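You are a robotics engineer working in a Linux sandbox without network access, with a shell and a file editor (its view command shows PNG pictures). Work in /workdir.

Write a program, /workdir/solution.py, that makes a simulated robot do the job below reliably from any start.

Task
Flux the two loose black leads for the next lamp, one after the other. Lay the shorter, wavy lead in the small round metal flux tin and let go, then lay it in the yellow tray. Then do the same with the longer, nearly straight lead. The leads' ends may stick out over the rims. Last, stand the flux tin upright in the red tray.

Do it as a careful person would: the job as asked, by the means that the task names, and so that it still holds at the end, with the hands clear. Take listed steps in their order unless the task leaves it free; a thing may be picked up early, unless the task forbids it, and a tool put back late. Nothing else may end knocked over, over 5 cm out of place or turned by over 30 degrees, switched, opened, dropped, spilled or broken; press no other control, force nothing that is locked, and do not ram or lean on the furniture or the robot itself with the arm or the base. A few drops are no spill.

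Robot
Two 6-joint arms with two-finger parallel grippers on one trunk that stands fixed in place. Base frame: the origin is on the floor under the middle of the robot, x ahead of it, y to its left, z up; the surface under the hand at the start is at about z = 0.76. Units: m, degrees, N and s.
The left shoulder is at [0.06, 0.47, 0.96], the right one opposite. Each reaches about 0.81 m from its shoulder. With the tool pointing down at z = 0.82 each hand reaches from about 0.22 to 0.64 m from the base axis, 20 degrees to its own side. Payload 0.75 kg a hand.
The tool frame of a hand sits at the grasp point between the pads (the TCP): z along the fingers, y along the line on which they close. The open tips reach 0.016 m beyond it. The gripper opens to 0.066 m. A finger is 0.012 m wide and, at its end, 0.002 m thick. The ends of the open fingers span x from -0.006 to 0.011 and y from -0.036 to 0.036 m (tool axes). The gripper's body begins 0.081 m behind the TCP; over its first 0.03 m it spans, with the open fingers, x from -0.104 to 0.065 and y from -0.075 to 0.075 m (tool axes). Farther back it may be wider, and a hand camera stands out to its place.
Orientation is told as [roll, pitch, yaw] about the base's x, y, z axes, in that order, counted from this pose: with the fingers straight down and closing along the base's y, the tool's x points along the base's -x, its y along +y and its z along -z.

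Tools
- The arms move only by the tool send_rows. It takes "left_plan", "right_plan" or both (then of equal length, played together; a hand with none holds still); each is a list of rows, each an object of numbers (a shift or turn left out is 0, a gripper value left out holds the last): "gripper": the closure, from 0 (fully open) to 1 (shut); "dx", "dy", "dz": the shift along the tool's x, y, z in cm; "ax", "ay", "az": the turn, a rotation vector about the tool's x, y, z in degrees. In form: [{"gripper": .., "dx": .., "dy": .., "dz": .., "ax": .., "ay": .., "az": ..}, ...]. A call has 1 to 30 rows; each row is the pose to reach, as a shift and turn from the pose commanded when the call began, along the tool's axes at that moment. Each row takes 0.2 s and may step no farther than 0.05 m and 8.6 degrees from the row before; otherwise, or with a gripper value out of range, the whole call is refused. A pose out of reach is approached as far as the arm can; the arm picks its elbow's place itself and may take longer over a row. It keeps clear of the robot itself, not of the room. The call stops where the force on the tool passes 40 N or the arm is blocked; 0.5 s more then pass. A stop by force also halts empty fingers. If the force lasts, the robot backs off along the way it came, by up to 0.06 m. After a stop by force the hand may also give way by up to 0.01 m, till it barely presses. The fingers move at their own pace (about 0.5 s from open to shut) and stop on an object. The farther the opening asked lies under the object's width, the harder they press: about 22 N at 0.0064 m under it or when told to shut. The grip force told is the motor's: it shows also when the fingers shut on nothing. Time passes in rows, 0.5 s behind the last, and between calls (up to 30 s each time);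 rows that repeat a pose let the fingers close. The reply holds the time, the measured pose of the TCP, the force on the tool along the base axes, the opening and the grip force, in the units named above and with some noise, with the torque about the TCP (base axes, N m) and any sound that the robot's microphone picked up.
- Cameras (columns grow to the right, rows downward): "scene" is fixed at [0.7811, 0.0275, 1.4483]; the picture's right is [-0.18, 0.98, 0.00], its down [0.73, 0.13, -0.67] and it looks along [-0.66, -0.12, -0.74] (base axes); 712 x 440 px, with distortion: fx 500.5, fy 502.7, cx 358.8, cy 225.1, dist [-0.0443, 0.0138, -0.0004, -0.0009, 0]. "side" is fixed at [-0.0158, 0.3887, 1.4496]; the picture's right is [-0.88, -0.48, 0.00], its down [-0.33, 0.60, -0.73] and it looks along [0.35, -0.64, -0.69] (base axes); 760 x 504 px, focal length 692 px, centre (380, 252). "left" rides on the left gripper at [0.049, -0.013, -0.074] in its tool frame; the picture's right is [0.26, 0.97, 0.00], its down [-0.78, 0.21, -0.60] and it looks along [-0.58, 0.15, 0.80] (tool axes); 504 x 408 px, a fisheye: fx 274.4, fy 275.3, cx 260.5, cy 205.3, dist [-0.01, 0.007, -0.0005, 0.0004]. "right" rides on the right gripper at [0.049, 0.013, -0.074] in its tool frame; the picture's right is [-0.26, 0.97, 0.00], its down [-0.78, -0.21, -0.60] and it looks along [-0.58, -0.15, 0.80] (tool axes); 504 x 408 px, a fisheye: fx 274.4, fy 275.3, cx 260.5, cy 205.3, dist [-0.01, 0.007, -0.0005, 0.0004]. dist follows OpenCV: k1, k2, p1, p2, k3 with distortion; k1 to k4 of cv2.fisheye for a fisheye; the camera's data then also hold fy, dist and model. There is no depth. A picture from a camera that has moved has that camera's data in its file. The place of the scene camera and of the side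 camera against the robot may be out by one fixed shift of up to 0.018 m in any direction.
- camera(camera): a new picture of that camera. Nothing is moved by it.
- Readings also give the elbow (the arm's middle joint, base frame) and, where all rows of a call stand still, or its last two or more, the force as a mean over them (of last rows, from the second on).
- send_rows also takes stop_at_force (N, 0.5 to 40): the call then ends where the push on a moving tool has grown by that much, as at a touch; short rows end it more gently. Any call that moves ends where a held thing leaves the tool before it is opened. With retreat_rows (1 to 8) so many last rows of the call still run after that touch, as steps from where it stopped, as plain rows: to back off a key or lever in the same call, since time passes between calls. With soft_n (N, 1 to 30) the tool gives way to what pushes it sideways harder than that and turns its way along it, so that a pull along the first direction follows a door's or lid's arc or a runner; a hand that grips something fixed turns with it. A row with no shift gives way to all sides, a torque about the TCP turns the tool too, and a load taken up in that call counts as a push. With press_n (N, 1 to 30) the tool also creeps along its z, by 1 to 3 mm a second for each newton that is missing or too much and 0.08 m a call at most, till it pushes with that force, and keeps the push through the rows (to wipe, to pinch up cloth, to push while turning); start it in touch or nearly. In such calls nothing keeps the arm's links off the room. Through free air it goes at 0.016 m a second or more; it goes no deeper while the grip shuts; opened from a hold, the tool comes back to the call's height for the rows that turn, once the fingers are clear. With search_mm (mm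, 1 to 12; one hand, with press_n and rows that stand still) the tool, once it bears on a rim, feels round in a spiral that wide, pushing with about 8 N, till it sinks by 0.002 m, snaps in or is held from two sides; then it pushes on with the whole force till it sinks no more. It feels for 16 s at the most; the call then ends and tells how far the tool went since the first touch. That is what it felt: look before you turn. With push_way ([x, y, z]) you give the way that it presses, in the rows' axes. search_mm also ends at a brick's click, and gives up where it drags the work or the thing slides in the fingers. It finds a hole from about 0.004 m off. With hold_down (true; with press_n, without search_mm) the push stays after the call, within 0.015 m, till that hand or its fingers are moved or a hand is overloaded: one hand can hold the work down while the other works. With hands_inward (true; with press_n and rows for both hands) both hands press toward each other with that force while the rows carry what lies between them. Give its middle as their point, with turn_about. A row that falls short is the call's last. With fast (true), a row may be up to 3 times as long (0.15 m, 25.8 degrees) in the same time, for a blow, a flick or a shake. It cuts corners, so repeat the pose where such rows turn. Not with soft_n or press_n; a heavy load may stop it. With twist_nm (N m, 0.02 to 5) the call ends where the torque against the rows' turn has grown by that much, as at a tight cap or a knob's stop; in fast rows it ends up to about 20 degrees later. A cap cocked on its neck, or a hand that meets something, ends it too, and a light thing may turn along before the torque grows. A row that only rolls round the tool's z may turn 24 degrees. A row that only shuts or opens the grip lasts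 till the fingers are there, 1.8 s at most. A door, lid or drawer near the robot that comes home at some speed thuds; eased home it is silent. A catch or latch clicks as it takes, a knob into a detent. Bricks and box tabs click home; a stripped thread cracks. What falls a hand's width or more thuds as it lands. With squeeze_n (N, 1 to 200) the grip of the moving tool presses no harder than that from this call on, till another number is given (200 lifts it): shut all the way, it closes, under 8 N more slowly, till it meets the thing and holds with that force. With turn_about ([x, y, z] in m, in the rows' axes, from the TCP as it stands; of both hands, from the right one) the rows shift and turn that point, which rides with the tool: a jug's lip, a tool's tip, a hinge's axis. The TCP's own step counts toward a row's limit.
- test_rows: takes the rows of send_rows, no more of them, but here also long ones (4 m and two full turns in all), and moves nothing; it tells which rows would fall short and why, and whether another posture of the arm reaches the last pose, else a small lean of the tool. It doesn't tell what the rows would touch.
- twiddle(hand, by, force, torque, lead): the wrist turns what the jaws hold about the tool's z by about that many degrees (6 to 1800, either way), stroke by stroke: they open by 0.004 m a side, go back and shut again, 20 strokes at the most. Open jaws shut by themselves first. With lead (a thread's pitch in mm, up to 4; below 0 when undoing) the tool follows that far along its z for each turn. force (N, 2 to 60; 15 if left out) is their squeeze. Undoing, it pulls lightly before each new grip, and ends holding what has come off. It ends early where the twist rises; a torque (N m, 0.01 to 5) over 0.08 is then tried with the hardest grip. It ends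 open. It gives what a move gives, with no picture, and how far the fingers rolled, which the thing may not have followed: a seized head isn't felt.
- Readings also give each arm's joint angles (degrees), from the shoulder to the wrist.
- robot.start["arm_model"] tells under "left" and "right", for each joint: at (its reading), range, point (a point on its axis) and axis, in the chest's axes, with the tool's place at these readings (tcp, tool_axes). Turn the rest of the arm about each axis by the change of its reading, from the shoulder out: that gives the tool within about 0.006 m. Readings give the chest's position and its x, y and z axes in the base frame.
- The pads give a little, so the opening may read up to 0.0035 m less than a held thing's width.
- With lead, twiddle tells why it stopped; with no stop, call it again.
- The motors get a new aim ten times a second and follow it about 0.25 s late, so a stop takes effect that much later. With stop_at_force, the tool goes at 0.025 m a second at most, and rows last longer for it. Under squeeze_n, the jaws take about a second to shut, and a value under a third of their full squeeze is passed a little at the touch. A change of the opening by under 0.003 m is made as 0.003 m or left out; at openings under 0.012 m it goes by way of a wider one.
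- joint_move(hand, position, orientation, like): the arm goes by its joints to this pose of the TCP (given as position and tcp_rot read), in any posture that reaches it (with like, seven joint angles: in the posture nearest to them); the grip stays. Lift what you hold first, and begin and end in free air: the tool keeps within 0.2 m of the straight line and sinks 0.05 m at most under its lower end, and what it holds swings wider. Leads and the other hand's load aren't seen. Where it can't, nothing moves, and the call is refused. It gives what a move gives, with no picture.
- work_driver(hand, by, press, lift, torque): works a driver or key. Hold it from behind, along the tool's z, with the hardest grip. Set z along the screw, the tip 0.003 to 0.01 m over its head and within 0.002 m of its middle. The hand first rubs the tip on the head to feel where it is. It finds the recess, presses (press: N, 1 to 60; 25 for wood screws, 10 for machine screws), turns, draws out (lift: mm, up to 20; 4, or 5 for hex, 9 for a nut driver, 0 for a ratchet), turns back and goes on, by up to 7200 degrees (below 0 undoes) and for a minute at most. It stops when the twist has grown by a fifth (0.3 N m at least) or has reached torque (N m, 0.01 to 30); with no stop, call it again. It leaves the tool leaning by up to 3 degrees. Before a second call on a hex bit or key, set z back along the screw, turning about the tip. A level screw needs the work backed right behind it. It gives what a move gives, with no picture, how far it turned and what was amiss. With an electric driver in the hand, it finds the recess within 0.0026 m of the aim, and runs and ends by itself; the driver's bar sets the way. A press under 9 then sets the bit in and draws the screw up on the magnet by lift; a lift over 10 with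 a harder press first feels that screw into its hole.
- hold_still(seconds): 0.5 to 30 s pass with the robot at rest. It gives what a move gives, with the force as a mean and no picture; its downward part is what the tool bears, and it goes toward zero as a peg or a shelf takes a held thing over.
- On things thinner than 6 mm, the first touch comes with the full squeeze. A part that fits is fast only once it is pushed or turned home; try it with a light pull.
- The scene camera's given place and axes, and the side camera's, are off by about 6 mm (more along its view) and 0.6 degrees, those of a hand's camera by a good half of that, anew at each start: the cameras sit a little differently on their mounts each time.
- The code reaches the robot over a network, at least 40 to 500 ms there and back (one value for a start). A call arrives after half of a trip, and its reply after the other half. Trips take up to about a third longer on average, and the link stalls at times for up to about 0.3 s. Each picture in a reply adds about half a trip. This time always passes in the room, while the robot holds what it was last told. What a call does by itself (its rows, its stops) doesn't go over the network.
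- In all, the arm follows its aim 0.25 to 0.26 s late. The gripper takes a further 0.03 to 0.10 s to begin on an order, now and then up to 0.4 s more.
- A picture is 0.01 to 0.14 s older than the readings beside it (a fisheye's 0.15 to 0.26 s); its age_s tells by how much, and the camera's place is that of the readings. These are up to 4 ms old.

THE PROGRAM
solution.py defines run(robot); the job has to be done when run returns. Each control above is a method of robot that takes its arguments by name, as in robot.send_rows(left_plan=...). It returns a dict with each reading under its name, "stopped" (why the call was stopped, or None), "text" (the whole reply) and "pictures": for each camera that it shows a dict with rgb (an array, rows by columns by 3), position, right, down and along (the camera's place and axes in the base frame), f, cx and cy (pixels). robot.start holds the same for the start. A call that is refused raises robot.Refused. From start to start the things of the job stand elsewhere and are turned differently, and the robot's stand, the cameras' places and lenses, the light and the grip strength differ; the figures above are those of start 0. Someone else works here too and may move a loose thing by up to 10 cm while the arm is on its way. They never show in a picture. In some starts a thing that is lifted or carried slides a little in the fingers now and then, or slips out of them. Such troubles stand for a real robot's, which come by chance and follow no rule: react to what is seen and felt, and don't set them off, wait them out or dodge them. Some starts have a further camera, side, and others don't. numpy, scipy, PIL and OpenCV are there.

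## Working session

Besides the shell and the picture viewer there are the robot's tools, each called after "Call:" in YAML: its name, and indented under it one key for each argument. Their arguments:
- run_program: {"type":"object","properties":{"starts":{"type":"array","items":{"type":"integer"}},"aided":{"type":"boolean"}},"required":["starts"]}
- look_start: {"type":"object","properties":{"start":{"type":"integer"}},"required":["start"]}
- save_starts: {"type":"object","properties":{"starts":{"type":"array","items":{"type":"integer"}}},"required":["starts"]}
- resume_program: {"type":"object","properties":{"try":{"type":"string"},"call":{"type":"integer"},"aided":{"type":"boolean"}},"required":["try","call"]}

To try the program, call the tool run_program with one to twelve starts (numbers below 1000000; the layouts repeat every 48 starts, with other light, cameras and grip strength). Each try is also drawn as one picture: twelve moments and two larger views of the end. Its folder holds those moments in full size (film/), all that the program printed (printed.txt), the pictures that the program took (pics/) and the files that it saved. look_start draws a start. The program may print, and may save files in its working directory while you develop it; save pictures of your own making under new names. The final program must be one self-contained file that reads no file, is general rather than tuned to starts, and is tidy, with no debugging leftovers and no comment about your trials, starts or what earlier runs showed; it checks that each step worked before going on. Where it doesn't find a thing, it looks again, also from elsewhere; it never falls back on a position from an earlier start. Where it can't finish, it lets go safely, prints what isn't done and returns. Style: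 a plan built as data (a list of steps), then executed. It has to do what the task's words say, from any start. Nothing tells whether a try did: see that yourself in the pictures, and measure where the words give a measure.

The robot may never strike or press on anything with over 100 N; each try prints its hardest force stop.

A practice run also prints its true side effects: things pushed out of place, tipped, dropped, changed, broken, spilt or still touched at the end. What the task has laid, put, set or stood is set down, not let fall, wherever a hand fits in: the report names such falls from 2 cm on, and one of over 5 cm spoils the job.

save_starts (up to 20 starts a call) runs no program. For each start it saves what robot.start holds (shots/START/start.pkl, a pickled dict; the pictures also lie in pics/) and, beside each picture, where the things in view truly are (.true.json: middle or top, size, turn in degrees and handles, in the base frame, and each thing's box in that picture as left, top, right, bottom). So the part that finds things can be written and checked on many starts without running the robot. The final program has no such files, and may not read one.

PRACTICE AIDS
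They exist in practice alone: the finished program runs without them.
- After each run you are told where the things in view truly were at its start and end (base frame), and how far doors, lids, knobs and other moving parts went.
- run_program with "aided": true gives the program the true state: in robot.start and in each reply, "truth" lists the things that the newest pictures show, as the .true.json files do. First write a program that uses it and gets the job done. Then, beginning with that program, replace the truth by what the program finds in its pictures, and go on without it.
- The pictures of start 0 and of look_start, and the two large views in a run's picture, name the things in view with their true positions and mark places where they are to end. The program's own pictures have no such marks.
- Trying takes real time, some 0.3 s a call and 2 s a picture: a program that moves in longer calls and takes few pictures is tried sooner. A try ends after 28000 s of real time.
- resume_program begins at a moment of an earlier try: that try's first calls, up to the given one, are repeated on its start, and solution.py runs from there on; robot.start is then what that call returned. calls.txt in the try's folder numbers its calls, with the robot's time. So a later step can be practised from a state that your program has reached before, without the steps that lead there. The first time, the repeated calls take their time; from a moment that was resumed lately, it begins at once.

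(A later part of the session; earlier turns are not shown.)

Call:
run_program:
  starts: [56,57,58,59,60,61,62,64]
  aided: true

```text
start 56: the program ran to its end; ended at 378 s after 212 calls; force stops 0; side effects: none; picture: runs/019_start56/film.png
truly, at the start (base frame, m): threaded housing wire middle [0.307, 0.12, 0.765], turned 46.0 degrees; flux tin middle [0.329, -0.024, 0.771], turned 36.0 degrees; yellow parts tray middle [0.478, 0.081, 0.774], turned -162.0 degrees; connector lead middle [0.315, -0.151, 0.762], turned -10.0 degrees; red scrap tray middle [0.493, -0.102, 0.774], turned -179.0 degrees; board offcut middle [0.331, 0.213, 0.761], turned -124.0 degrees; board offcut middle [0.322, 0.231, 0.761], turned -96.0 degrees; board offcut middle [0.299, 0.249, 0.761], turned 173.0 degrees; insulation scrap middle [0.342, 0.262, 0.761], turned -122.0 degrees; insulation scrap middle [0.302, 0.277, 0.761], turned -144.0 degrees; long-nose pliers middle [0.524, 0.227, 0.766], turned -90.0 degrees; long-nose pliers handle middle [0.49, 0.235, 0.766], turned to 0.0 degrees (shut 14.0, open 0.0); wire stripper handle middle [0.347, 0.311, 0.765], turned to -0.0 degrees (shut 38.0, open 0.0); wire stripper middle [0.412, 0.312, 0.764], turned -88.0 degrees; bag of black screws middle [0.474, 0.285, 0.773]; insulation scrap middle [0.295, 0.32, 0.761], turned -178.0 degrees
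truly, at the end (base frame, m): threaded housing wire middle [0.436, 0.029, 0.769], turned -10.0 degrees; flux tin middle [0.496, -0.099, 0.775], turned 65.0 degrees; yellow parts tray middle [0.441, 0.024, 0.774], turned -162.0 degrees; connector lead middle [0.417, 0.034, 0.781], turned -4.0 degrees; red scrap tray middle [0.495, -0.102, 0.774], turned -179.0 degrees; insulation scrap middle [0.328, 0.354, 0.761], turned -70.0 degrees; board offcut middle [0.323, 0.327, 0.761], turned -176.0 degrees; wire stripper handle middle [0.347, 0.311, 0.765], turned to -0.0 degrees (shut 38.0, open 0.0); insulation scrap middle [0.302, 0.277, 0.761], turned -144.0 degrees; led strip middle [0.311, 0.439, 0.764], turned -88.0 degrees; led strip middle [0.302, 0.44, 0.763], turned 94.0 degrees; led strip middle [0.328, 0.452, 0.766], turned -90.0 degrees; insulation scrap middle [0.342, 0.262, 0.761], turned -122.0 degrees; board offcut middle [0.299, 0.249, 0.761], turned 173.0 degrees; led strip middle [0.293, 0.47, 0.761], turned -90.0 degrees; board offcut middle [0.322, 0.231, 0.761], turned -96.0 degrees
truly, parts that move: long-nose pliers handle turns from 14 (shut) to 0 (open) degrees: 0 at the start, 0 to 0 on the way, 0 at the end; wire stripper handle turns from 38 (shut) to 0 (open) degrees: -0 at the start, -0 to -0 on the way, -0 at the end; tester switch turns from -11 (shut) to 11 (open) degrees: -11 at the start, -11 to -11 on the way, -11 at the end; solder reel turns from 0 (shut) to 360 (open) degrees: -0 at the start, -0 to -0 on the way, -0 at the end; fan switch turns from -11 (shut) to 11 (open) degrees: -11 at the start, -11 to -11 on the way, -11 at the end; fan rotor turns from 0 (shut) to 360 (open) degrees: 0.1 at the start, 0.1 to 0.1 on the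 way, 0.1 at the end; tester clamp arm turns from 0 (shut) to 105 (open) degrees: 105 at the start, 105 to 105 on the way, 105 at the end
All done.
calls 212 pics 43 t 377.5 real 660

start 57: the program ran to its end; ended at 511 s after 262 calls; force stops 0; side effects: none; picture: runs/019_start57/film.png
truly, at the start (base frame, m): threaded housing wire middle [0.263, 0.155, 0.765], turned -152.0 degrees; flux tin middle [0.325, -0.053, 0.771], turned -41.0 degrees; yellow parts tray middle [0.407, 0.089, 0.774], turned -110.0 degrees; connector lead middle [0.366, -0.245, 0.762], turned 59.0 degrees; red scrap tray middle [0.46, -0.08, 0.774], turned -90.0 degrees; tester switch middle [0.542, -0.26, 0.786], turned to -11.0 degrees (shut -11.0, open 11.0); board offcut middle [0.281, 0.213, 0.761], turned -124.0 degrees; board offcut middle [0.272, 0.231, 0.761], turned -96.0 degrees; board offcut middle [0.249, 0.249, 0.761], turned 173.0 degrees; long-nose pliers middle [0.474, 0.227, 0.766], turned -90.0 degrees; long-nose pliers handle middle [0.44, 0.235, 0.766], turned to 0.0 degrees (shut 14.0, open 0.0); bag of black screws middle [0.424, 0.285, 0.773]; wire stripper middle [0.362, 0.312, 0.764], turned -88.0 degrees; wire stripper handle middle [0.297, 0.311, 0.765], turned to -0.0 degrees (shut 38.0, open 0.0); fan switch middle [0.454, -0.42, 0.776], turned to -11.0 degrees (shut -11.0, open 11.0); board offcut middle [0.273, 0.327, 0.761], turned -176.0 degrees
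truly, at the end (base frame, m): threaded housing wire middle [0.398, 0.083, 0.769], turned 91.0 degrees; flux tin middle [0.46, -0.076, 0.775], turned -61.0 degrees; yellow parts tray middle [0.398, 0.079, 0.774], turned -110.0 degrees; connector lead middle [0.41, 0.088, 0.782], turned 52.0 degrees; red scrap tray middle [0.461, -0.078, 0.774], turned -90.0 degrees; wire stripper handle middle [0.297, 0.311, 0.765], turned to -0.0 degrees (shut 38.0, open 0.0); board offcut middle [0.273, 0.327, 0.761], turned -176.0 degrees; soldering iron middle [0.426, 0.55, 0.861], turned 52.0 degrees; wire stripper middle [0.362, 0.312, 0.764], turned -88.0 degrees; led strip middle [0.262, 0.439, 0.764], turned -88.0 degrees; led strip middle [0.278, 0.452, 0.766], turned -90.0 degrees; led strip middle [0.252, 0.44, 0.763], turned 94.0 degrees; led strip middle [0.319, 0.469, 0.765], turned 106.0 degrees; board offcut middle [0.249, 0.249, 0.761], turned 173.0 degrees; led strip middle [0.303, 0.478, 0.763], turned 89.0 degrees; led strip middle [0.287, 0.483, 0.766], turned -90.0 degrees
truly, parts that move: tester switch turns from -11 (shut) to 11 (open) degrees: -11 at the start, -11 to -11 on the way, -11 at the end; long-nose pliers handle turns from 14 (shut) to 0 (open) degrees: 0 at the start, 0 to 0 on the way, 0 at the end; wire stripper handle turns from 38 (shut) to 0 (open) degrees: -0 at the start, -0 to -0 on the way, -0 at the end; fan switch turns from -11 (shut) to 11 (open) degrees: -11 at the start, -11 to -11 on the way, -11 at the end; solder reel turns from 0 (shut) to 360 (open) degrees: -0 at the start, -0 to -0 on the way, -0 at the end; tester clamp arm turns from 0 (shut) to 105 (open) degrees: 105 at the start, 105 to 105 on the way, 105 at the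 end; fan rotor turns from 0 (shut) to 360 (open) degrees: 0.1 at the start, 0.1 to 0.1 on the way, 0.1 at the end
Taking the wavy lead into the yellow tray: the left arm was stopped: stopped in row 7 (left hand): the held thing left the tool; the commanded pose is now the measured one.
While letting go: the wavy lead isn't in the fingers.
Taking the straight lead into the flux tin: the right arm was stopped: stopped in row 8 (right hand): the held thing left the tool; the commanded pose is now the measured one.
While letting go: the straight lead isn't in the fingers.
All done.
calls 262 pics 58 t 510.9 real 875

start 58: the program ran to its end; ended at 450 s after 241 calls; force stops 0; side effects: none; picture: runs/019_start58/film.png
truly, at the start (base frame, m): threaded housing wire middle [0.245, 0.045, 0.764], turned -95.0 degrees; flux tin middle [0.385, -0.015, 0.771], turned -175.0 degrees; yellow parts tray middle [0.461, 0.091, 0.774], turned -6.0 degrees; connector lead middle [0.402, -0.155, 0.762], turned 127.0 degrees; red scrap tray middle [0.51, -0.08, 0.774], turned -90.0 degrees; tester switch middle [0.592, -0.26, 0.786], turned to -11.0 degrees (shut -11.0, open 11.0); board offcut middle [0.331, 0.213, 0.761], turned -124.0 degrees; board offcut middle [0.322, 0.231, 0.761], turned -96.0 degrees; fan switch middle [0.504, -0.42, 0.776], turned to -11.0 degrees (shut -11.0, open 11.0); board offcut middle [0.299, 0.249, 0.761], turned 173.0 degrees; tester clamp arm middle [0.724, -0.2, 0.876], turned to 105.0 degrees (shut 0.0, open 105.0); solder reel middle [0.68, -0.03, 0.808], turned to -0.0 degrees (shut 0.0, open 360.0); fan rotor middle [0.55, -0.46, 0.844], turned to 0.1 degrees (shut 0.0, open 360.0); wire stripper handle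 middle [0.347, 0.311, 0.765], turned to -0.0 degrees (shut 38.0, open 0.0); board offcut middle [0.323, 0.327, 0.761], turned -176.0 degrees; wire stripper middle [0.412, 0.312, 0.764], turned -88.0 degrees
truly, at the end (base frame, m): threaded housing wire middle [0.467, 0.092, 0.769], turned -34.0 degrees; flux tin middle [0.501, -0.161, 0.775], turned 132.0 degrees; yellow parts tray middle [0.465, 0.088, 0.774], turned -6.0 degrees; connector lead middle [0.449, 0.1, 0.78], turned 154.0 degrees; red scrap tray middle [0.499, -0.157, 0.774], turned -89.0 degrees; board offcut middle [0.323, 0.327, 0.761], turned -176.0 degrees; wire stripper handle middle [0.347, 0.311, 0.765], turned to -0.0 degrees (shut 38.0, open 0.0); led strip middle [0.312, 0.439, 0.764], turned -88.0 degrees; led strip middle [0.302, 0.44, 0.763], turned 94.0 degrees; led strip middle [0.328, 0.452, 0.766], turned -90.0 degrees; led strip middle [0.293, 0.47, 0.761], turned -90.0 degrees; led strip middle [0.328, 0.478, 0.762], turned -91.0 degrees; board offcut middle [0.322, 0.231, 0.761], turned -96.0 degrees; led strip middle [0.337, 0.483, 0.766], turned -90.0 degrees; led strip middle [0.369, 0.469, 0.765], turned 106.0 degrees; wire stripper middle [0.412, 0.312, 0.764], turned -88.0 degrees
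truly, parts that move: tester switch turns from -11 (shut) to 11 (open) degrees: -11 at the start, -11 to -11 on the way, -11 at the end; fan switch turns from -11 (shut) to 11 (open) degrees: -11 at the start, -11 to -11 on the way, -11 at the end; tester clamp arm turns from 0 (shut) to 105 (open) degrees: 105 at the start, 105 to 105 on the way, 105 at the end; solder reel turns from 0 (shut) to 360 (open) degrees: -0 at the start, -0 to -0 on the way, -0 at the end; fan rotor turns from 0 (shut) to 360 (open) degrees: 0.1 at the start, 0.1 to 0.1 on the way, 0.1 at the end; wire stripper handle turns from 38 (shut) to 0 (open) degrees: -0 at the start, -0 to -0 on the way, -0 at the end; long-nose pliers handle turns from 14 (shut) to 0 (open) degrees: 0 at the start, 0 to 0 on the way, 0 at the end
Taking the straight lead into the flux tin: the right arm was stopped: stopped in row 6 (right hand): the held thing left the tool; the commanded pose is now the measured one.
While letting go: the straight lead isn't in the fingers.
All done.
calls 241 pics 50 t 449.6 real 719

start 59: the program ran to its end; ended at 321 s after 191 calls; force stops 0; side effects: none; picture: runs/019_start59/film.png
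truly, at the start (base frame, m): threaded housing wire middle [0.276, 0.017, 0.765], turned -80.0 degrees; flux tin middle [0.284, -0.178, 0.771], turned -6.0 degrees; yellow parts tray middle [0.438, 0.023, 0.774], turned 10.0 degrees; connector lead middle [0.378, -0.321, 0.762], turned -120.0 degrees; red scrap tray middle [0.434, -0.166, 0.774], turned -13.0 degrees; board offcut middle [0.281, 0.163, 0.761], turned -124.0 degrees; long-nose pliers middle [0.474, 0.177, 0.766], turned -90.0 degrees; board offcut middle [0.272, 0.181, 0.761], turned -96.0 degrees; long-nose pliers handle middle [0.44, 0.185, 0.766], turned to 0.0 degrees (shut 14.0, open 0.0); insulation scrap middle [0.292, 0.212, 0.761], turned -122.0 degrees; board offcut middle [0.249, 0.199, 0.761], turned 173.0 degrees; bag of black screws middle [0.424, 0.235, 0.773]; wire stripper middle [0.362, 0.262, 0.764], turned -88.0 degrees; insulation scrap middle [0.252, 0.227, 0.761], turned -144.0 degrees; wire stripper handle middle [0.297, 0.261, 0.765], turned to -0.0 degrees (shut 38.0, open 0.0); tester switch middle [0.542, -0.31, 0.786], turned to -11.0 degrees (shut -11.0, open 11.0)
truly, at the end (base frame, m): threaded housing wire middle [0.441, 0.016, 0.769], turned -14.0 degrees; flux tin middle [0.435, -0.164, 0.775], turned 25.0 degrees; yellow parts tray middle [0.44, 0.024, 0.774], turned 10.0 degrees; connector lead middle [0.465, 0.026, 0.785], turned -161.0 degrees; red scrap tray middle [0.435, -0.166, 0.774], turned -13.0 degrees; soldering iron middle [0.426, 0.5, 0.861], turned 52.0 degrees; led strip middle [0.278, 0.402, 0.766], turned -90.0 degrees; led strip middle [0.261, 0.389, 0.764], turned -88.0 degrees; led strip middle [0.252, 0.39, 0.763], turned 94.0 degrees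; led strip middle [0.318, 0.419, 0.765], turned 106.0 degrees; insulation scrap middle [0.259, 0.312, 0.761], turned -107.0 degrees; led strip middle [0.287, 0.433, 0.766], turned -90.0 degrees; led strip middle [0.303, 0.429, 0.763], turned 89.0 degrees; led strip middle [0.278, 0.428, 0.762], turned -91.0 degrees; insulation scrap middle [0.266, 0.283, 0.761], turned -170.0 degrees; board offcut middle [0.273, 0.277, 0.761], turned -176.0 degrees
truly, parts that move: long-nose pliers handle turns from 14 (shut) to 0 (open) degrees: 0 at the start, 0 to 0 on the way, 0 at the end; wire stripper handle turns from 38 (shut) to 0 (open) degrees: -0 at the start, -0 to -0 on the way, -0 at the end; tester switch turns from -11 (shut) to 11 (open) degrees: -11 at the start, -11 to -11 on the way, -11 at the end; solder reel turns from 0 (shut) to 360 (open) degrees: -0 at the start, -0 to -0 on the way, -0 at the end; fan switch turns from -11 (shut) to 11 (open) degrees: -11 at the start, -11 to -11 on the way, -11 at the end; fan rotor turns from 0 (shut) to 360 (open) degrees: 0.1 at the start, 0.1 to 0.1 on the way, 0.1 at the end
All done.
calls 191 pics 35 t 321.1 real 588

start 60: the program ran to its end; ended at 476 s after 240 calls; force stops 0; side effects: none; picture: runs/019_start60/film.png
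truly, at the start (base frame, m): threaded housing wire middle [0.232, 0.082, 0.765], turned -92.0 degrees; flux tin middle [0.311, -0.052, 0.771], turned 116.0 degrees; yellow parts tray middle [0.443, 0.049, 0.774], turned -89.0 degrees; connector lead middle [0.312, -0.201, 0.762], turned -75.0 degrees; red scrap tray middle [0.469, -0.163, 0.774], turned -174.0 degrees; board offcut middle [0.281, 0.213, 0.761], turned -124.0 degrees; long-nose pliers middle [0.474, 0.227, 0.766], turned -90.0 degrees; board offcut middle [0.272, 0.231, 0.761], turned -96.0 degrees; long-nose pliers handle middle [0.44, 0.235, 0.766], turned to 0.0 degrees (shut 14.0, open 0.0); tester switch middle [0.542, -0.26, 0.786], turned to -11.0 degrees (shut -11.0, open 11.0); insulation scrap middle [0.292, 0.262, 0.761], turned -122.0 degrees; board offcut middle [0.249, 0.249, 0.761], turned 173.0 degrees; bag of black screws middle [0.424, 0.285, 0.773]; wire stripper middle [0.362, 0.312, 0.764], turned -88.0 degrees; fan rotor middle [0.5, -0.46, 0.844], turned to 0.1 degrees (shut 0.0, open 360.0); fan switch middle [0.454, -0.42, 0.776], turned to -11.0 degrees (shut -11.0, open 11.0)
truly, at the end (base frame, m): threaded housing wire middle [0.432, 0.053, 0.78], turned 108.0 degrees; flux tin middle [0.469, -0.16, 0.775], turned 58.0 degrees; yellow parts tray middle [0.441, 0.05, 0.774], turned -88.0 degrees; connector lead middle [0.434, 0.061, 0.781], turned -41.0 degrees; red scrap tray middle [0.47, -0.162, 0.774], turned -174.0 degrees; wire stripper handle middle [0.297, 0.311, 0.765], turned to -0.0 degrees (shut 38.0, open 0.0); board offcut middle [0.273, 0.327, 0.761], turned -176.0 degrees; wire stripper middle [0.362, 0.312, 0.764], turned -88.0 degrees; soldering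 iron middle [0.426, 0.55, 0.861], turned 52.0 degrees; led strip middle [0.262, 0.439, 0.764], turned -88.0 degrees; led strip middle [0.278, 0.452, 0.766], turned -90.0 degrees; led strip middle [0.252, 0.44, 0.763], turned 94.0 degrees; led strip middle [0.319, 0.469, 0.765], turned 106.0 degrees; led strip middle [0.303, 0.478, 0.763], turned 89.0 degrees; led strip middle [0.287, 0.483, 0.766], turned -90.0 degrees; bag of black screws middle [0.424, 0.285, 0.773]
truly, parts that move: long-nose pliers handle turns from 14 (shut) to 0 (open) degrees: 0 at the start, 0 to 0 on the way, 0 at the end; tester switch turns from -11 (shut) to 11 (open) degrees: -11 at the start, -11 to -11 on the way, -11 at the end; fan rotor turns from 0 (shut) to 360 (open) degrees: 0.1 at the start, 0.1 to 0.1 on the way, 0.1 at the end; fan switch turns from -11 (shut) to 11 (open) degrees: -11 at the start, -11 to -11 on the way, -11 at the end; wire stripper handle turns from 38 (shut) to 0 (open) degrees: -0 at the start, -0 to -0 on the way, -0 at the end; solder reel turns from 0 (shut) to 360 (open) degrees: -0 at the start, -0 to -0 on the way, -0 at the end; tester clamp arm turns from 0 (shut) to 105 (open) degrees: 105 at the start, 105 to 105 on the way, 105 at the end
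Taking the wavy lead into the yellow tray: the wavy lead isn't in the fingers.
All done.
calls 240 pics 52 t 475.8 real 808

start 61: the program ran to its end; ended at 441 s after 202 calls; force stops 0; side effects: none; picture: runs/019_start61/film.png
truly, at the start (base frame, m): threaded housing wire middle [0.279, 0.072, 0.765], turned -131.0 degrees; flux tin middle [0.333, -0.045, 0.771], turned 106.0 degrees; yellow parts tray middle [0.423, 0.078, 0.774], turned -18.0 degrees; connector lead middle [0.343, -0.233, 0.762], turned -78.0 degrees; red scrap tray middle [0.46, -0.08, 0.774], turned -90.0 degrees; board offcut middle [0.281, 0.213, 0.761], turned -124.0 degrees; board offcut middle [0.272, 0.231, 0.761], turned -96.0 degrees; tester switch middle [0.542, -0.26, 0.786], turned to -11.0 degrees (shut -11.0, open 11.0); long-nose pliers middle [0.474, 0.227, 0.766], turned -90.0 degrees; long-nose pliers handle middle [0.44, 0.235, 0.766], turned to 0.0 degrees (shut 14.0, open 0.0); insulation scrap middle [0.292, 0.262, 0.761], turned -122.0 degrees; board offcut middle [0.249, 0.249, 0.761], turned 173.0 degrees; bag of black screws middle [0.424, 0.285, 0.773]; insulation scrap middle [0.252, 0.277, 0.761], turned -144.0 degrees; wire stripper middle [0.362, 0.312, 0.764], turned -88.0 degrees; wire stripper handle middle [0.297, 0.311, 0.765], turned to -0.0 degrees (shut 38.0, open 0.0)
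truly, at the end (base frame, m): threaded housing wire middle [0.423, 0.083, 0.769], turned -47.0 degrees; flux tin middle [0.462, -0.081, 0.775], turned 67.0 degrees; yellow parts tray middle [0.423, 0.078, 0.774], turned -18.0 degrees; connector lead middle [0.414, 0.091, 0.782], turned -38.0 degrees; red scrap tray middle [0.461, -0.079, 0.774], turned -90.0 degrees; wire stripper handle middle [0.297, 0.311, 0.765], turned to -0.0 degrees (shut 38.0, open 0.0); board offcut middle [0.273, 0.327, 0.761], turned -176.0 degrees; wire stripper middle [0.362, 0.312, 0.764], turned -88.0 degrees; soldering iron middle [0.426, 0.55, 0.861], turned 52.0 degrees; led strip middle [0.262, 0.439, 0.764], turned -88.0 degrees; led strip middle [0.278, 0.452, 0.766], turned -90.0 degrees; led strip middle [0.252, 0.44, 0.763], turned 94.0 degrees; led strip middle [0.319, 0.469, 0.765], turned 106.0 degrees; board offcut middle [0.249, 0.249, 0.761], turned 173.0 degrees; board offcut middle [0.272, 0.231, 0.761], turned -96.0 degrees; led strip middle [0.303, 0.478, 0.763], turned 89.0 degrees
truly, parts that move: tester switch turns from -11 (shut) to 11 (open) degrees: -11 at the start, -11 to -11 on the way, -11 at the end; long-nose pliers handle turns from 14 (shut) to 0 (open) degrees: 0 at the start, 0 to 0 on the way, 0 at the end; wire stripper handle turns from 38 (shut) to 0 (open) degrees: -0 at the start, -0 to -0 on the way, -0 at the end; solder reel turns from 0 (shut) to 360 (open) degrees: -0 at the start, -0 to -0 on the way, -0 at the end; tester clamp arm turns from 0 (shut) to 105 (open) degrees: 105 at the start, 105 to 105 on the way, 105 at the end; fan rotor turns from 0 (shut) to 360 (open) degrees: 0.1 at the start, 0.1 to 0.1 on the way, 0.1 at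 the end; fan switch turns from -11 (shut) to 11 (open) degrees: -11 at the start, -11 to -11 on the way, -11 at the end
All done.
calls 202 pics 40 t 440.6 real 714

start 62: the program ran to its end; ended at 384 s after 200 calls; force stops 0; side effects: none; picture: runs/019_start62/film.png
truly, at the start (base frame, m): threaded housing wire middle [0.285, 0.103, 0.765], turned -70.0 degrees; flux tin middle [0.249, -0.048, 0.771], turned -49.0 degrees; yellow parts tray middle [0.427, 0.104, 0.774], turned 15.0 degrees; connector lead middle [0.367, -0.226, 0.762], turned 34.0 degrees; red scrap tray middle [0.439, -0.043, 0.774], turned -164.0 degrees; board offcut middle [0.281, 0.213, 0.761], turned -124.0 degrees; board offcut middle [0.272, 0.231, 0.761], turned -96.0 degrees; insulation scrap middle [0.292, 0.262, 0.761], turned -122.0 degrees; board offcut middle [0.249, 0.249, 0.761], turned 173.0 degrees; long-nose pliers middle [0.474, 0.227, 0.766], turned -90.0 degrees; long-nose pliers handle middle [0.44, 0.235, 0.766], turned to 0.0 degrees (shut 14.0, open 0.0); insulation scrap middle [0.252, 0.277, 0.761], turned -144.0 degrees; bag of black screws middle [0.424, 0.285, 0.773]; wire stripper middle [0.362, 0.312, 0.764], turned -88.0 degrees; wire stripper handle middle [0.297, 0.311, 0.765], turned to -0.0 degrees (shut 38.0, open 0.0); board offcut middle [0.273, 0.327, 0.761], turned -176.0 degrees
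truly, at the end (base frame, m): threaded housing wire middle [0.425, 0.104, 0.769], turned -16.0 degrees; flux tin middle [0.443, -0.03, 0.775], turned -94.0 degrees; yellow parts tray middle [0.427, 0.104, 0.774], turned 15.0 degrees; connector lead middle [0.444, 0.095, 0.783], turned 173.0 degrees; red scrap tray middle [0.44, -0.041, 0.774], turned -165.0 degrees; wire stripper handle middle [0.297, 0.311, 0.765], turned to -0.0 degrees (shut 38.0, open 0.0); board offcut middle [0.273, 0.327, 0.761], turned -176.0 degrees; wire stripper middle [0.362, 0.312, 0.764], turned -88.0 degrees; soldering iron middle [0.426, 0.55, 0.861], turned 52.0 degrees; led strip middle [0.262, 0.439, 0.764], turned -88.0 degrees; insulation scrap middle [0.292, 0.262, 0.761], turned -122.0 degrees; led strip middle [0.278, 0.452, 0.766], turned -90.0 degrees; led strip middle [0.252, 0.44, 0.763], turned 94.0 degrees; led strip middle [0.319, 0.469, 0.765], turned 106.0 degrees; board offcut middle [0.249, 0.249, 0.761], turned 173.0 degrees; bag of black screws middle [0.424, 0.285, 0.773]
truly, parts that move: long-nose pliers handle turns from 14 (shut) to 0 (open) degrees: 0 at the start, 0 to 0 on the way, 0 at the end; wire stripper handle turns from 38 (shut) to 0 (open) degrees: -0 at the start, -0 to -0 on the way, -0 at the end; solder reel turns from 0 (shut) to 360 (open) degrees: -0 at the start, -0 to -0 on the way, -0 at the end; tester switch turns from -11 (shut) to 11 (open) degrees: -11 at the start, -11 to -11 on the way, -11 at the end; fan rotor turns from 0 (shut) to 360 (open) degrees: 0.1 at the start, 0.1 to 0.1 on the way, 0.1 at the end; fan switch turns from -11 (shut) to 11 (open) degrees: -11 at the start, -11 to -11 on the way, -11 at the end; tester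 clamp arm turns from 0 (shut) to 105 (open) degrees: 105 at the start, 105 to 105 on the way, 105 at the end
All done.
calls 200 pics 40 t 384.3 real 655

start 64: the program ran to its end; ended at 384 s after 204 calls; force stops 0; side effects: none; picture: runs/019_start64/film.png
truly, at the start (base frame, m): threaded housing wire middle [0.302, 0.11, 0.765], turned 109.0 degrees; flux tin middle [0.295, -0.035, 0.771], turned -130.0 degrees; yellow parts tray middle [0.43, 0.078, 0.774], turned -95.0 degrees; connector lead middle [0.381, -0.24, 0.762], turned 136.0 degrees; red scrap tray middle [0.51, -0.08, 0.774], turned -90.0 degrees; board offcut middle [0.331, 0.213, 0.761], turned -124.0 degrees; board offcut middle [0.322, 0.231, 0.761], turned -96.0 degrees; board offcut middle [0.299, 0.249, 0.761], turned 173.0 degrees; insulation scrap middle [0.342, 0.262, 0.761], turned -122.0 degrees; insulation scrap middle [0.302, 0.277, 0.761], turned -144.0 degrees; tester switch middle [0.592, -0.26, 0.786], turned to -11.0 degrees (shut -11.0, open 11.0); wire stripper handle middle [0.347, 0.311, 0.765], turned to -0.0 degrees (shut 38.0, open 0.0); insulation scrap middle [0.295, 0.32, 0.761], turned -178.0 degrees; long-nose pliers middle [0.524, 0.227, 0.766], turned -90.0 degrees; board offcut middle [0.323, 0.327, 0.761], turned -176.0 degrees; long-nose pliers handle middle [0.49, 0.235, 0.766], turned to 0.0 degrees (shut 14.0, open 0.0)
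truly, at the end (base frame, m): threaded housing wire middle [0.435, 0.075, 0.77], turned -125.0 degrees; flux tin middle [0.509, -0.077, 0.775], turned 166.0 degrees; yellow parts tray middle [0.43, 0.077, 0.774], turned -95.0 degrees; connector lead middle [0.419, 0.088, 0.78], turned 137.0 degrees; red scrap tray middle [0.512, -0.079, 0.774], turned -90.0 degrees; board offcut middle [0.323, 0.327, 0.761], turned -176.0 degrees; wire stripper handle middle [0.347, 0.311, 0.765], turned to -0.0 degrees (shut 38.0, open 0.0); led strip middle [0.312, 0.439, 0.764], turned -88.0 degrees; led strip middle [0.302, 0.44, 0.763], turned 94.0 degrees; led strip middle [0.328, 0.452, 0.766], turned -90.0 degrees; board offcut middle [0.299, 0.249, 0.761], turned 173.0 degrees; led strip middle [0.293, 0.47, 0.761], turned -90.0 degrees; led strip middle [0.328, 0.478, 0.762], turned -91.0 degrees; led strip middle [0.337, 0.483, 0.766], turned -90.0 degrees; board offcut middle [0.322, 0.231, 0.761], turned -96.0 degrees; led strip middle [0.369, 0.469, 0.765], turned 106.0 degrees
truly, parts that move: tester switch turns from -11 (shut) to 11 (open) degrees: -11 at the start, -11 to -11 on the way, -11 at the end; wire stripper handle turns from 38 (shut) to 0 (open) degrees: -0 at the start, -0 to -0 on the way, -0 at the end; long-nose pliers handle turns from 14 (shut) to 0 (open) degrees: 0 at the start, 0 to 0 on the way, 0 at the end; solder reel turns from 0 (shut) to 360 (open) degrees: -0 at the start, -0 to -0 on the way, -0 at the end; tester clamp arm turns from 0 (shut) to 105 (open) degrees: 105 at the start, 105 to 105 on the way, 105 at the end; fan switch turns from -11 (shut) to 11 (open) degrees: -11 at the start, -11 to -11 on the way, -11 at the end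; fan rotor turns from 0 (shut) to 360 (open) degrees: 0.1 at the start, 0.1 to 0.1 on the way, 0.1 at the end
All done.
calls 204 pics 40 t 383.9 real 673
```

```bash
cd /workdir/dev && python audit.py 019; cat lg.sh; grep -n "FAILED" -B14 -A6 ../runs/019_start60/log.txt | cut -c1-260
```

```text
019_start56 w>f: [v02 y moved 69] Tl L ok d2 z27(0..53)|w>y: Tl L ok d7 z9(4..14)|s>f: Tr L ok d4 z17(6..28)|s>y: Tl L ok d26 z21(4..39)|f>r: Tr L ok d3 z15(4..27)|w>y: ok d7 z9(3..15)|s>y: ok d26 z21(4..39)
019_start57 w>f: Tl L ok d3 z25(0..51)|w>y: Tl !left arm was stopped: ! !wavy isn't in fingers! v14q0.74 v15q0.66 Tr L v19q0.65 [v19 y moved 6] ok d3 z9(3..14)|s>f: Tr THUD !right arm was stopped:! !straight isn't in fing! Tr L ok d1 z17(6..29)|s>y: Tl L [v34 y moved 8] ok d15 z22(4..40)|f>r: Tr L ok d2 z15(4..27)|w>y: ok d4 z9(3..15)|s>y: ok d15 z22(4..40)
019_start58 w>f: Tr L ok d5 z27(0..53)|w>y: Tl L ok d4 z9(4..14)|s>f: [v13 r moved 80] Tr !right arm was stopped:! !straight isn't in fing! Tr L ok d5 z16(3..28)|s>y: Tl [v27 f moved 6] L [v28 y moved 5] ok d20 z20(4..36)|f>r: Tr L ok d4 z15(4..27)|w>y: ok d4 z9(3..15)|s>y: ok d20 z20(4..36)
019_start59 w>f: Tr L ok d0 z26(0..51)|w>y: Tr L ok d7 z21(4..38)|s>f: Tr L ok d9 z15(1..28)|s>y: Tr L ok d25 z25(6..45)|f>r: Tr L ok d2 z15(4..27)|w>y: ok d8 z9(3..15)|s>y: ok d25 z25(6..45)
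019_start60 w>f: Tl L ok d7 z26(0..51)|w>y: Tl !wavy isn't in fingers! Tl L ok d10 z21(4..38)|s>f: Tr L ok d7 z15(1..28)|s>y: Tl L ok d13 z21(4..38)|f>r: Tr L ok d2 z15(4..27)|w>y: ok d9 z20(4..37)|s>y: ok d13 z21(4..38)
019_start61 w>f: Tl L ok d3 z27(0..54)|w>y: Tl L ok d5 z9(3..15)|s>f: Tr L ok d9 z18(7..29)|s>y: Tl L ok d16 z22(3..40)|f>r: Tr L ok d2 z15(4..27)|w>y: ok d5 z9(4..15)|s>y: ok d16 z22(3..40)
019_start62 w>f: Tl L ok d1 z26(0..52)|w>y: Tl L ok d2 z9(3..15)|s>f: Tr L ok d6 z18(7..29)|s>y: Tl L ok d19 z23(3..43)|f>r: Tr L ok d11 z15(4..27)|w>y: ok d2 z9(3..15)|s>y: ok d19 z23(3..43)
019_start64 w>f: Tl L ok d2 z26(0..52)|w>y: Tl L ok d5 z11(4..17)|s>f: Tr L ok d3 z15(2..29)|s>y: Tl L ok d16 z20(4..35)|f>r: Tr L ok d4 z15(4..27)|w>y: ok d5 z10(4..17)|s>y: ok d16 z20(4..35)
#!/bin/sh
# lg.sh RUN from to : compact log
grep -v "   move " /workdir/runs/$1/log.txt | sed -e 's/^\[ */[/' | awk -F'[][ ]+' -v a=${2:-0} -v b=${3:-9999} '$2>=a && $2<=b' | sed -e 's/  */ /g' -e 's/rpy\[ */[/g' -e 's/\. / /g' -e 's/\.\]/]/g' -e 's/ lead / /' | cut -c1-${4:-190}
31-[ 53 120.3]   v08 examine wavy lead q0.95 s1.00 (319,-45,786.6) rpy[36. 18. 66.] d[13.  7. -1.] 1.1s TRUE [318. -52. 786.] yaw 62.0 tilt 0 z [0.76, 0.811]
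32-[ 53 120.3]  result True
33-[ 53 120.3] STEP the wavy lead into the yellow tray
34-[ 55 124.6]    rise 9.0
35-[ 57 126.5]    rise 2.7
36-[ 57 126.5]   v09 examine wavy lead q0.91 s1.00 (319,-43,786.5) rpy[37. 17. 67.] d[-0.  1. -0.] 1.1s TRUE [318. -52. 786.] yaw 62.0 tilt 0 z [0.76, 0.811]
37-[ 57 126.5]  take left cost 20.8 (328,5,790.8) rpy[   7.  -20. -143.] open 0.022 grounded False anchor [47.  8. -5.]
38-[ 58 134.3]    move l n=8 err [-1.2  2.  -2. ] at (326,7,828.8) rpy[   6.  -20. -143.] q[-53.  52.  64. -23.  60. 100.]
39-[ 59 134.3]    rise 5.1
40-[ 59 134.3]   v10 follow wavy lead q0.80 s0.69 (325,-46,786.0) rpy[38. 15. 66.] d[ 6. -2. -0.] 0.1s TRUE [318. -52. 786.] yaw 62.0 tilt 0 z [0.76, 0.811]
41-[ 60 136.3]    grip 0.022 -> 0.0216 push 2.9 z 827.9
42-[ 67 144.0]    sink 12 touch=False tipz=779.1 807.6/5 804.9/5 803.4/6 799.7/4 797.5/5 796.3/4
43-[ 68 145.7]    grip 0.0 -> 0.0 push 5.3 z 795.4
44-[ 68 145.7]    thin 0.0
45:[ 68 145.7]  FAILED the wavy lead isn't in the fingers
46-[ 69 147.1]    grip 0.014 -> 0.014 push 3.8 z 793.7
47-[ 72 151.8]    rise 5.4
48-[ 72 151.8]   v11 examine flux tin q0.92 s1.00 (313,-48,783.0) rpy[-0.  0. -0.] d[-0.  0.  0.] 0.1s TRUE [311. -51. 771.] yaw 118.0 tilt 0 z [0.76, 0.783]
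49-[ 74 155.9]   v12 examine yellow tray q0.97 s0.93 (442,47,788.0) rpy[ 0.  0. 96.] d[0. 0. 0.] 0.2s TRUE [443.  49. 774.] yaw -89.0 tilt 0 z [0.76, 0.788]
50-[ 78 169.1]   v13 examine red tray q0.96 s0.96 (467,-165,788.0) rpy[0. 0. 4.] d[0. 0. 0.] 0.3s TRUE [ 469. -163.  774.] yaw -174.0 tilt 0 z [0.76, 0.788]
51-[ 79 173.8]    move r n=12 err [-0.1 -1.6 -3.7] at (296,-57,874.3) rpy[-0.  1. 66.] q[60. 41. 72. -0. 68. -5.]
```

View /workdir/runs/019_start60/film.png

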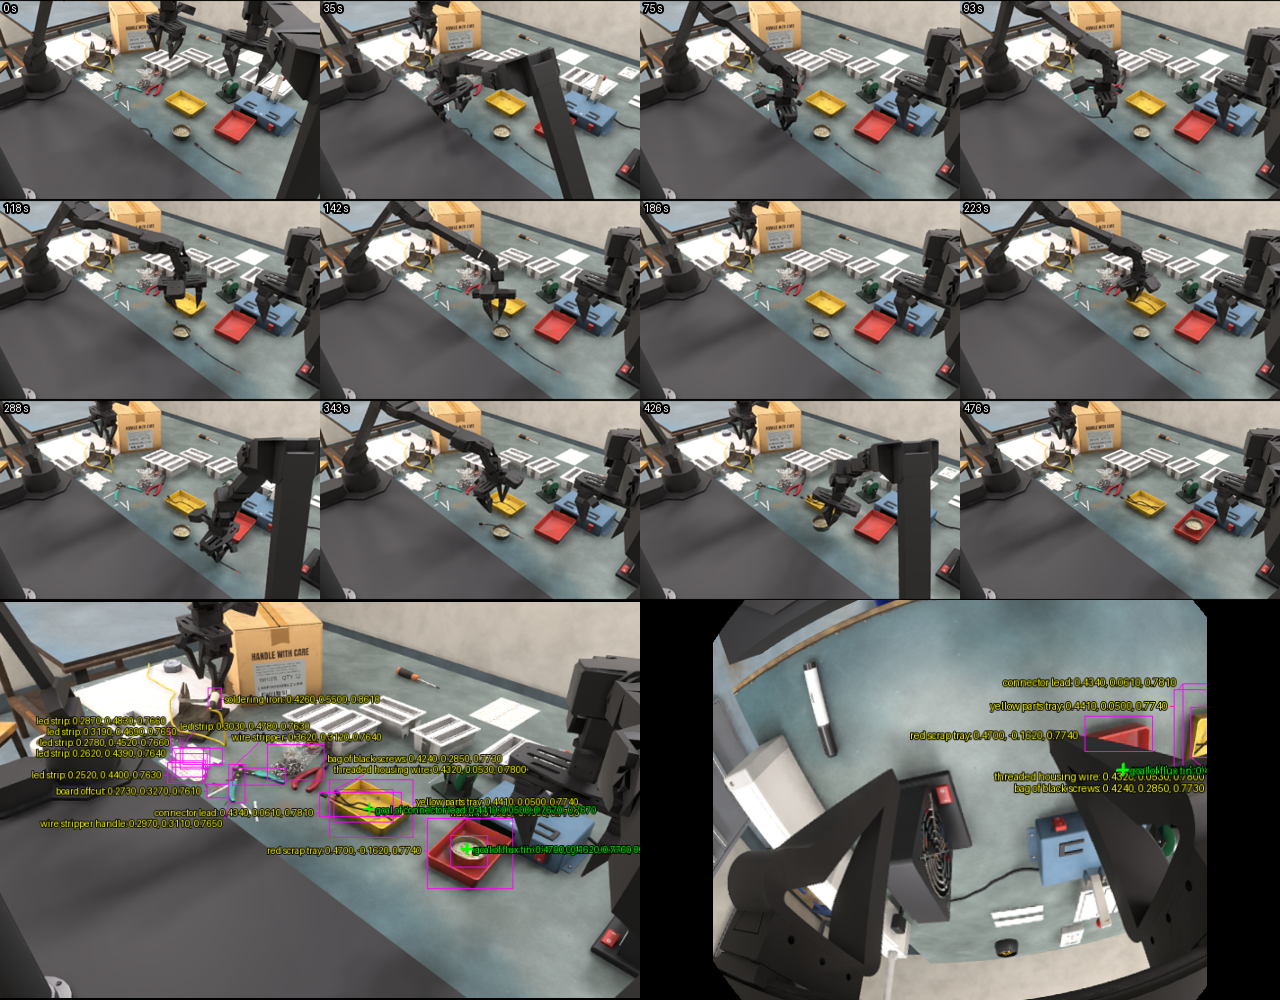

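```bash
cd /workdir/dev && for r in 019_start59 019_start60 019_start61 019_start64 019_start56; do echo == $r; grep -v "   move " ../runs/$r/log.txt | awk '/STEP the wavy lead into the yellow/{c++} c==1{print} /STEP the straight lead into the flux/{if(c==1) exit}' | grep -E "take|lay|sink|examine wavy|grip" | cut -c1-230; done; python audit.py 018 | grep -o "w>y:[^|]*" | awk 'NR%2==1'; python audit.py 017 | grep -o "w>y:[^|]*" | awk 'NR%2==1'
```

```text
== 019_start59
[ 49  95.7]   v08 examine wavy lead q0.97 s1.00 (281,-183,786.1) rpy[ 31.  16. -94.] d[ 0. -0. -0.] 1.2s TRUE [ 284. -178.  786.] yaw -90.0 tilt 0 z [0.76, 0.811]
[ 49  95.7]  take right cost 19.5 (271,-182,792.3) rpy[ -7. -10. 102.] open 0.014 grounded False anchor [  3. -12.  -5.]
[ 52 105.1]    grip 0.014 -> 0.0137 push 4.6 z 830.3
[ 59 112.6]    sink 9 touch=False tipz=774.7 801.4/6 799.3/5 797.9/6 795.8/6 793.3/5 792.0/6
[ 60 114.0]    grip 0.0 -> 0.0027 push 2.6 z 791.9
[ 63 121.3]  lay cost 14.1 (445,7,783.8) rpy[  -8.   18. -163.] open 0.022 thing (447,18,779.8) rpy[ 39. -11.   2.] width 0.0025
[ 73 134.2]    sink 10 touch=True tipz=771.1 794.4/6 792.1/5 789.6/4 788.4/6 787.7/6 787.5/8 787.0/8 786.0/9 785.9/5
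[ 74 136.2]    grip 0.022 -> 0.0216 push 0.7 z 785.9
[ 79 142.1]   v11 examine wavy lead q1.00 s1.00 (447,20,774.9) rpy[17. -8. -6.] d[-0.  0. -7.] 1.1s TRUE [445.  22. 781.] yaw -3.0 tilt 0 z [0.764, 0.798]
== 019_start60
[ 57 126.5]   v09 examine wavy lead q0.91 s1.00 (319,-43,786.5) rpy[37. 17. 67.] d[-0.  1. -0.] 1.1s TRUE [318. -52. 786.] yaw 62.0 tilt 0 z [0.76, 0.811]
[ 57 126.5]  take left cost 20.8 (328,5,790.8) rpy[   7.  -20. -143.] open 0.022 grounded False anchor [47.  8. -5.]
[ 60 136.3]    grip 0.022 -> 0.0216 push 2.9 z 827.9
[ 67 144.0]    sink 12 touch=False tipz=779.1 807.6/5 804.9/5 803.4/6 799.7/4 797.5/5 796.3/4
[ 68 145.7]    grip 0.0 -> 0.0 push 5.3 z 795.4
[ 69 147.1]    grip 0.014 -> 0.014 push 3.8 z 793.7
[ 82 175.7]   v14 examine wavy lead q0.85 s1.00 (322,-48,786.0) rpy[15.  7. 68.] d[-2. -3. -5.] 1.4s TRUE [320. -44. 781.] yaw 75.0 tilt 0 z [0.764, 0.799]
[ 87 193.6]   v15 examine wavy lead q0.90 s1.00 (321,-37,786.0) rpy[ 6.  3. 76.] d[-1. 12. -0.] 1.5s TRUE [320. -44. 781.] yaw 75.0 tilt 0 z [0.764, 0.799]
[ 87 193.6]  take left cost 17.8 (314,4,791.9) rpy[   7.  -10. -123.] open 0.022 grounded False anchor [ 38.  13. -11.]
[ 90 201.9]    grip 0.022 -> 0.0224 push 3.2 z 830.7
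[ 97 209.6]    sink 11 touch=False tipz=775.4 804.5/6 802.1/6 800.3/5 797.0/6 794.2/4 792.7/4
[ 98 211.3]    grip 0.0 -> 0.0031 push 3.5 z 791.8
[101 215.9]  lay cost 10.6 (409,89,792.1) rpy[ -1.   2. -90.] open 0.014 thing (435,61,776.1) rpy[ 10. -11. 108.] width 0.0031
[108 226.8]    sink 9 touch=False tipz=776.0 801.8/7 799.5/8 798.4/8 796.4/6 794.9/7 792.8/7
[109 228.4]    grip 0.014 -> 0.0137 push 4.7 z 790.8
[114 234.5]   v18 examine wavy lead q1.00 s1.00 (429,60,780.1) rpy[  6. -15. 110.] d[-7. -0.  3.] 1.2s TRUE [431.  53. 781.] yaw 109.0 tilt 0 z [0.764, 0.798]
== 019_start61
[ 55 125.2]   v09 examine wavy lead q0.95 s1.00 (331,-46,786.5) rpy[  45.   21. -134.] d[ 0. -0. -0.] 1.1s TRUE [332. -41. 787.] yaw -130.0 tilt 0 z [0.76, 0.814]
[ 55 125.2]  take left cost 23.1 (356,-10,804.6) rpy[ -6. -10.  30.] open 0.022 grounded False anchor [-39. -14.  -6.]
[ 58 136.1]    grip 0.022 -> 0.0216 push 0.2 z 837.8
[ 65 145.8]    sink 10 touch=False tipz=787.9 816.5/5 812.6/4 812.4/5 810.2/5 807.7/5 805.2/4
[ 66 147.7]    grip 0.0 -> 0.0028 push 4.9 z 803.8
[ 69 155.8]  lay cost 14.4 (391,109,784.1) rpy[ 11.   6. 117.] open 0.014 thing (423,77,773.1) rpy[ 24.   9. -52.] width 0.0028
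[ 75 167.1]    sink 8 touch=False tipz=768.6 793.2/4 790.5/5 788.1/5 786.1/6 784.8/5
[ 76 169.1]    grip 0.014 -> 0.0138 push 4.7 z 784.1
[ 82 184.3]   v12 examine wavy lead q1.00 s1.00 (419,80,766.6) rpy[  4.   1. -53.] d[-3.  4. -7.] 1.3s TRUE [423.  83. 769.] yaw -47.0 tilt 0 z [0.763, 0.775]
== 019_start64
[ 57 116.3]   v09 examine wavy lead q0.96 s1.00 (284,-38,786.0) rpy[ 40.  18. 130.] d[-0. -0. -0.] 1.3s TRUE [293. -35. 786.] yaw 131.0 tilt 0 z [0.76, 0.812]
[ 57 116.3]  take left cost 16.3 (290,-35,791.0) rpy[  7. -10. -40.] open 0.022 grounded False anchor [  4. -14.  -3.]
[ 60 126.6]    grip 0.022 -> 0.0215 push 3.1 z 829.0
[ 66 133.5]    sink 10 touch=False tipz=774.3 801.0/6 799.1/6 795.6/6 793.6/5 791.6/6
[ 67 135.2]    grip 0.0 -> 0.0029 push 3.9 z 790.0
[ 70 142.8]  lay cost 13.8 (424,76,783.0) rpy[ 0.  0. 57.] open 0.022 thing (428,70,779.3) rpy[  49.    9. -132.] width 0.0029
[ 77 152.9]    sink 8 touch=False tipz=767.1 792.4/6 789.9/4 788.4/4 786.0/5 785.0/5 784.1/4
[ 78 155.0]    grip 0.022 -> 0.022 push 1.1 z 784.0
[ 83 160.8]   v12 examine wavy lead q0.97 s1.00 (428,70,771.5) rpy[  27.    1. -128.] d[ 1.  1. -9.] 1.1s TRUE [435.  75. 771.] yaw -125.0 tilt 0 z [0.764, 0.777]
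== 019_start56
[ 58 115.1]   v10 examine wavy lead q0.86 s1.00 (327,-20,786.4) rpy[ 47.  22. -31.] d[-1.  1.  0.] 1.4s TRUE [329. -22. 787.] yaw -28.0 tilt 0 z [0.76, 0.813]
[ 58 115.1]  take left cost 17.5 (328,-26,790.1) rpy[ -7.   0. -21.] open 0.022 grounded False anchor [  5. -14.  -3.]
[ 61 124.7]    grip 0.022 -> 0.0221 push 2.5 z 828.3
[ 69 133.2]    sink 11 touch=False tipz=775.0 802.6/5 800.9/5 798.5/5 797.0/5 795.0/5 793.5/6 791.9/5
[ 70 134.8]    grip 0.0 -> 0.0027 push 4.9 z 788.6
[ 73 139.6]  lay cost 15.1 (439,18,785.1) rpy[-14. -12.  -4.] open 0.022 thing (438,23,780.3) rpy[ 42.   9. -16.] width 0.0027
[ 80 149.4]    sink 10 touch=False tipz=769.0 796.5/5 793.1/5 790.7/5 789.4/4 788.7/4 786.0/5
[ 81 151.0]    grip 0.022 -> 0.0218 push 5.1 z 785.5
[ 86 156.4]   v13 examine wavy lead q0.96 s1.00 (437,29,768.5) rpy[ 19.   6. -16.] d[ -1.   8. -13.] 1.1s TRUE [436.  29. 769.] yaw -10.0 tilt 0 z [0.764, 0.774]
w>y: Tl L ok d8 z9(4..14)
w>y: Tl L ok d5 z12(4..20)
w>y: Tl L [v12 y moved 6] ok d9 z9(3..15)
w>y: Tl L [v12 y moved 9] ok d4 z9(4..14)
w>y: Tr L ok d9 z19(3..34)
w>y: Tl L ok d10 z21(3..38)
w>y: Tl L ok d5 z9(3..15)
w>y: v09q0.63 Tl v10q0.60 L ok d5 z17(3..32)
w>y: Tr L ok d7 z19(3..35)
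w>y: Tl L ok d5 z9(3..14)
w>y: Tl L ok d6 z10(4..17)
w>y: v10q0.73 Tl v11q0.72 !wavy isn't in fingers! Tl v18q0.58 L ok d6 z10(4..17)
w>y: Tl L ok d3 z10(4..17)
w>y: Tl v10q0.72 L [v12 y moved 6] ok d12 z11(4..18)
w>y: Tl v10q0.69 L ok d5 z10(4..16)
w>y: Tr L ok d3 z9(3..15)
```

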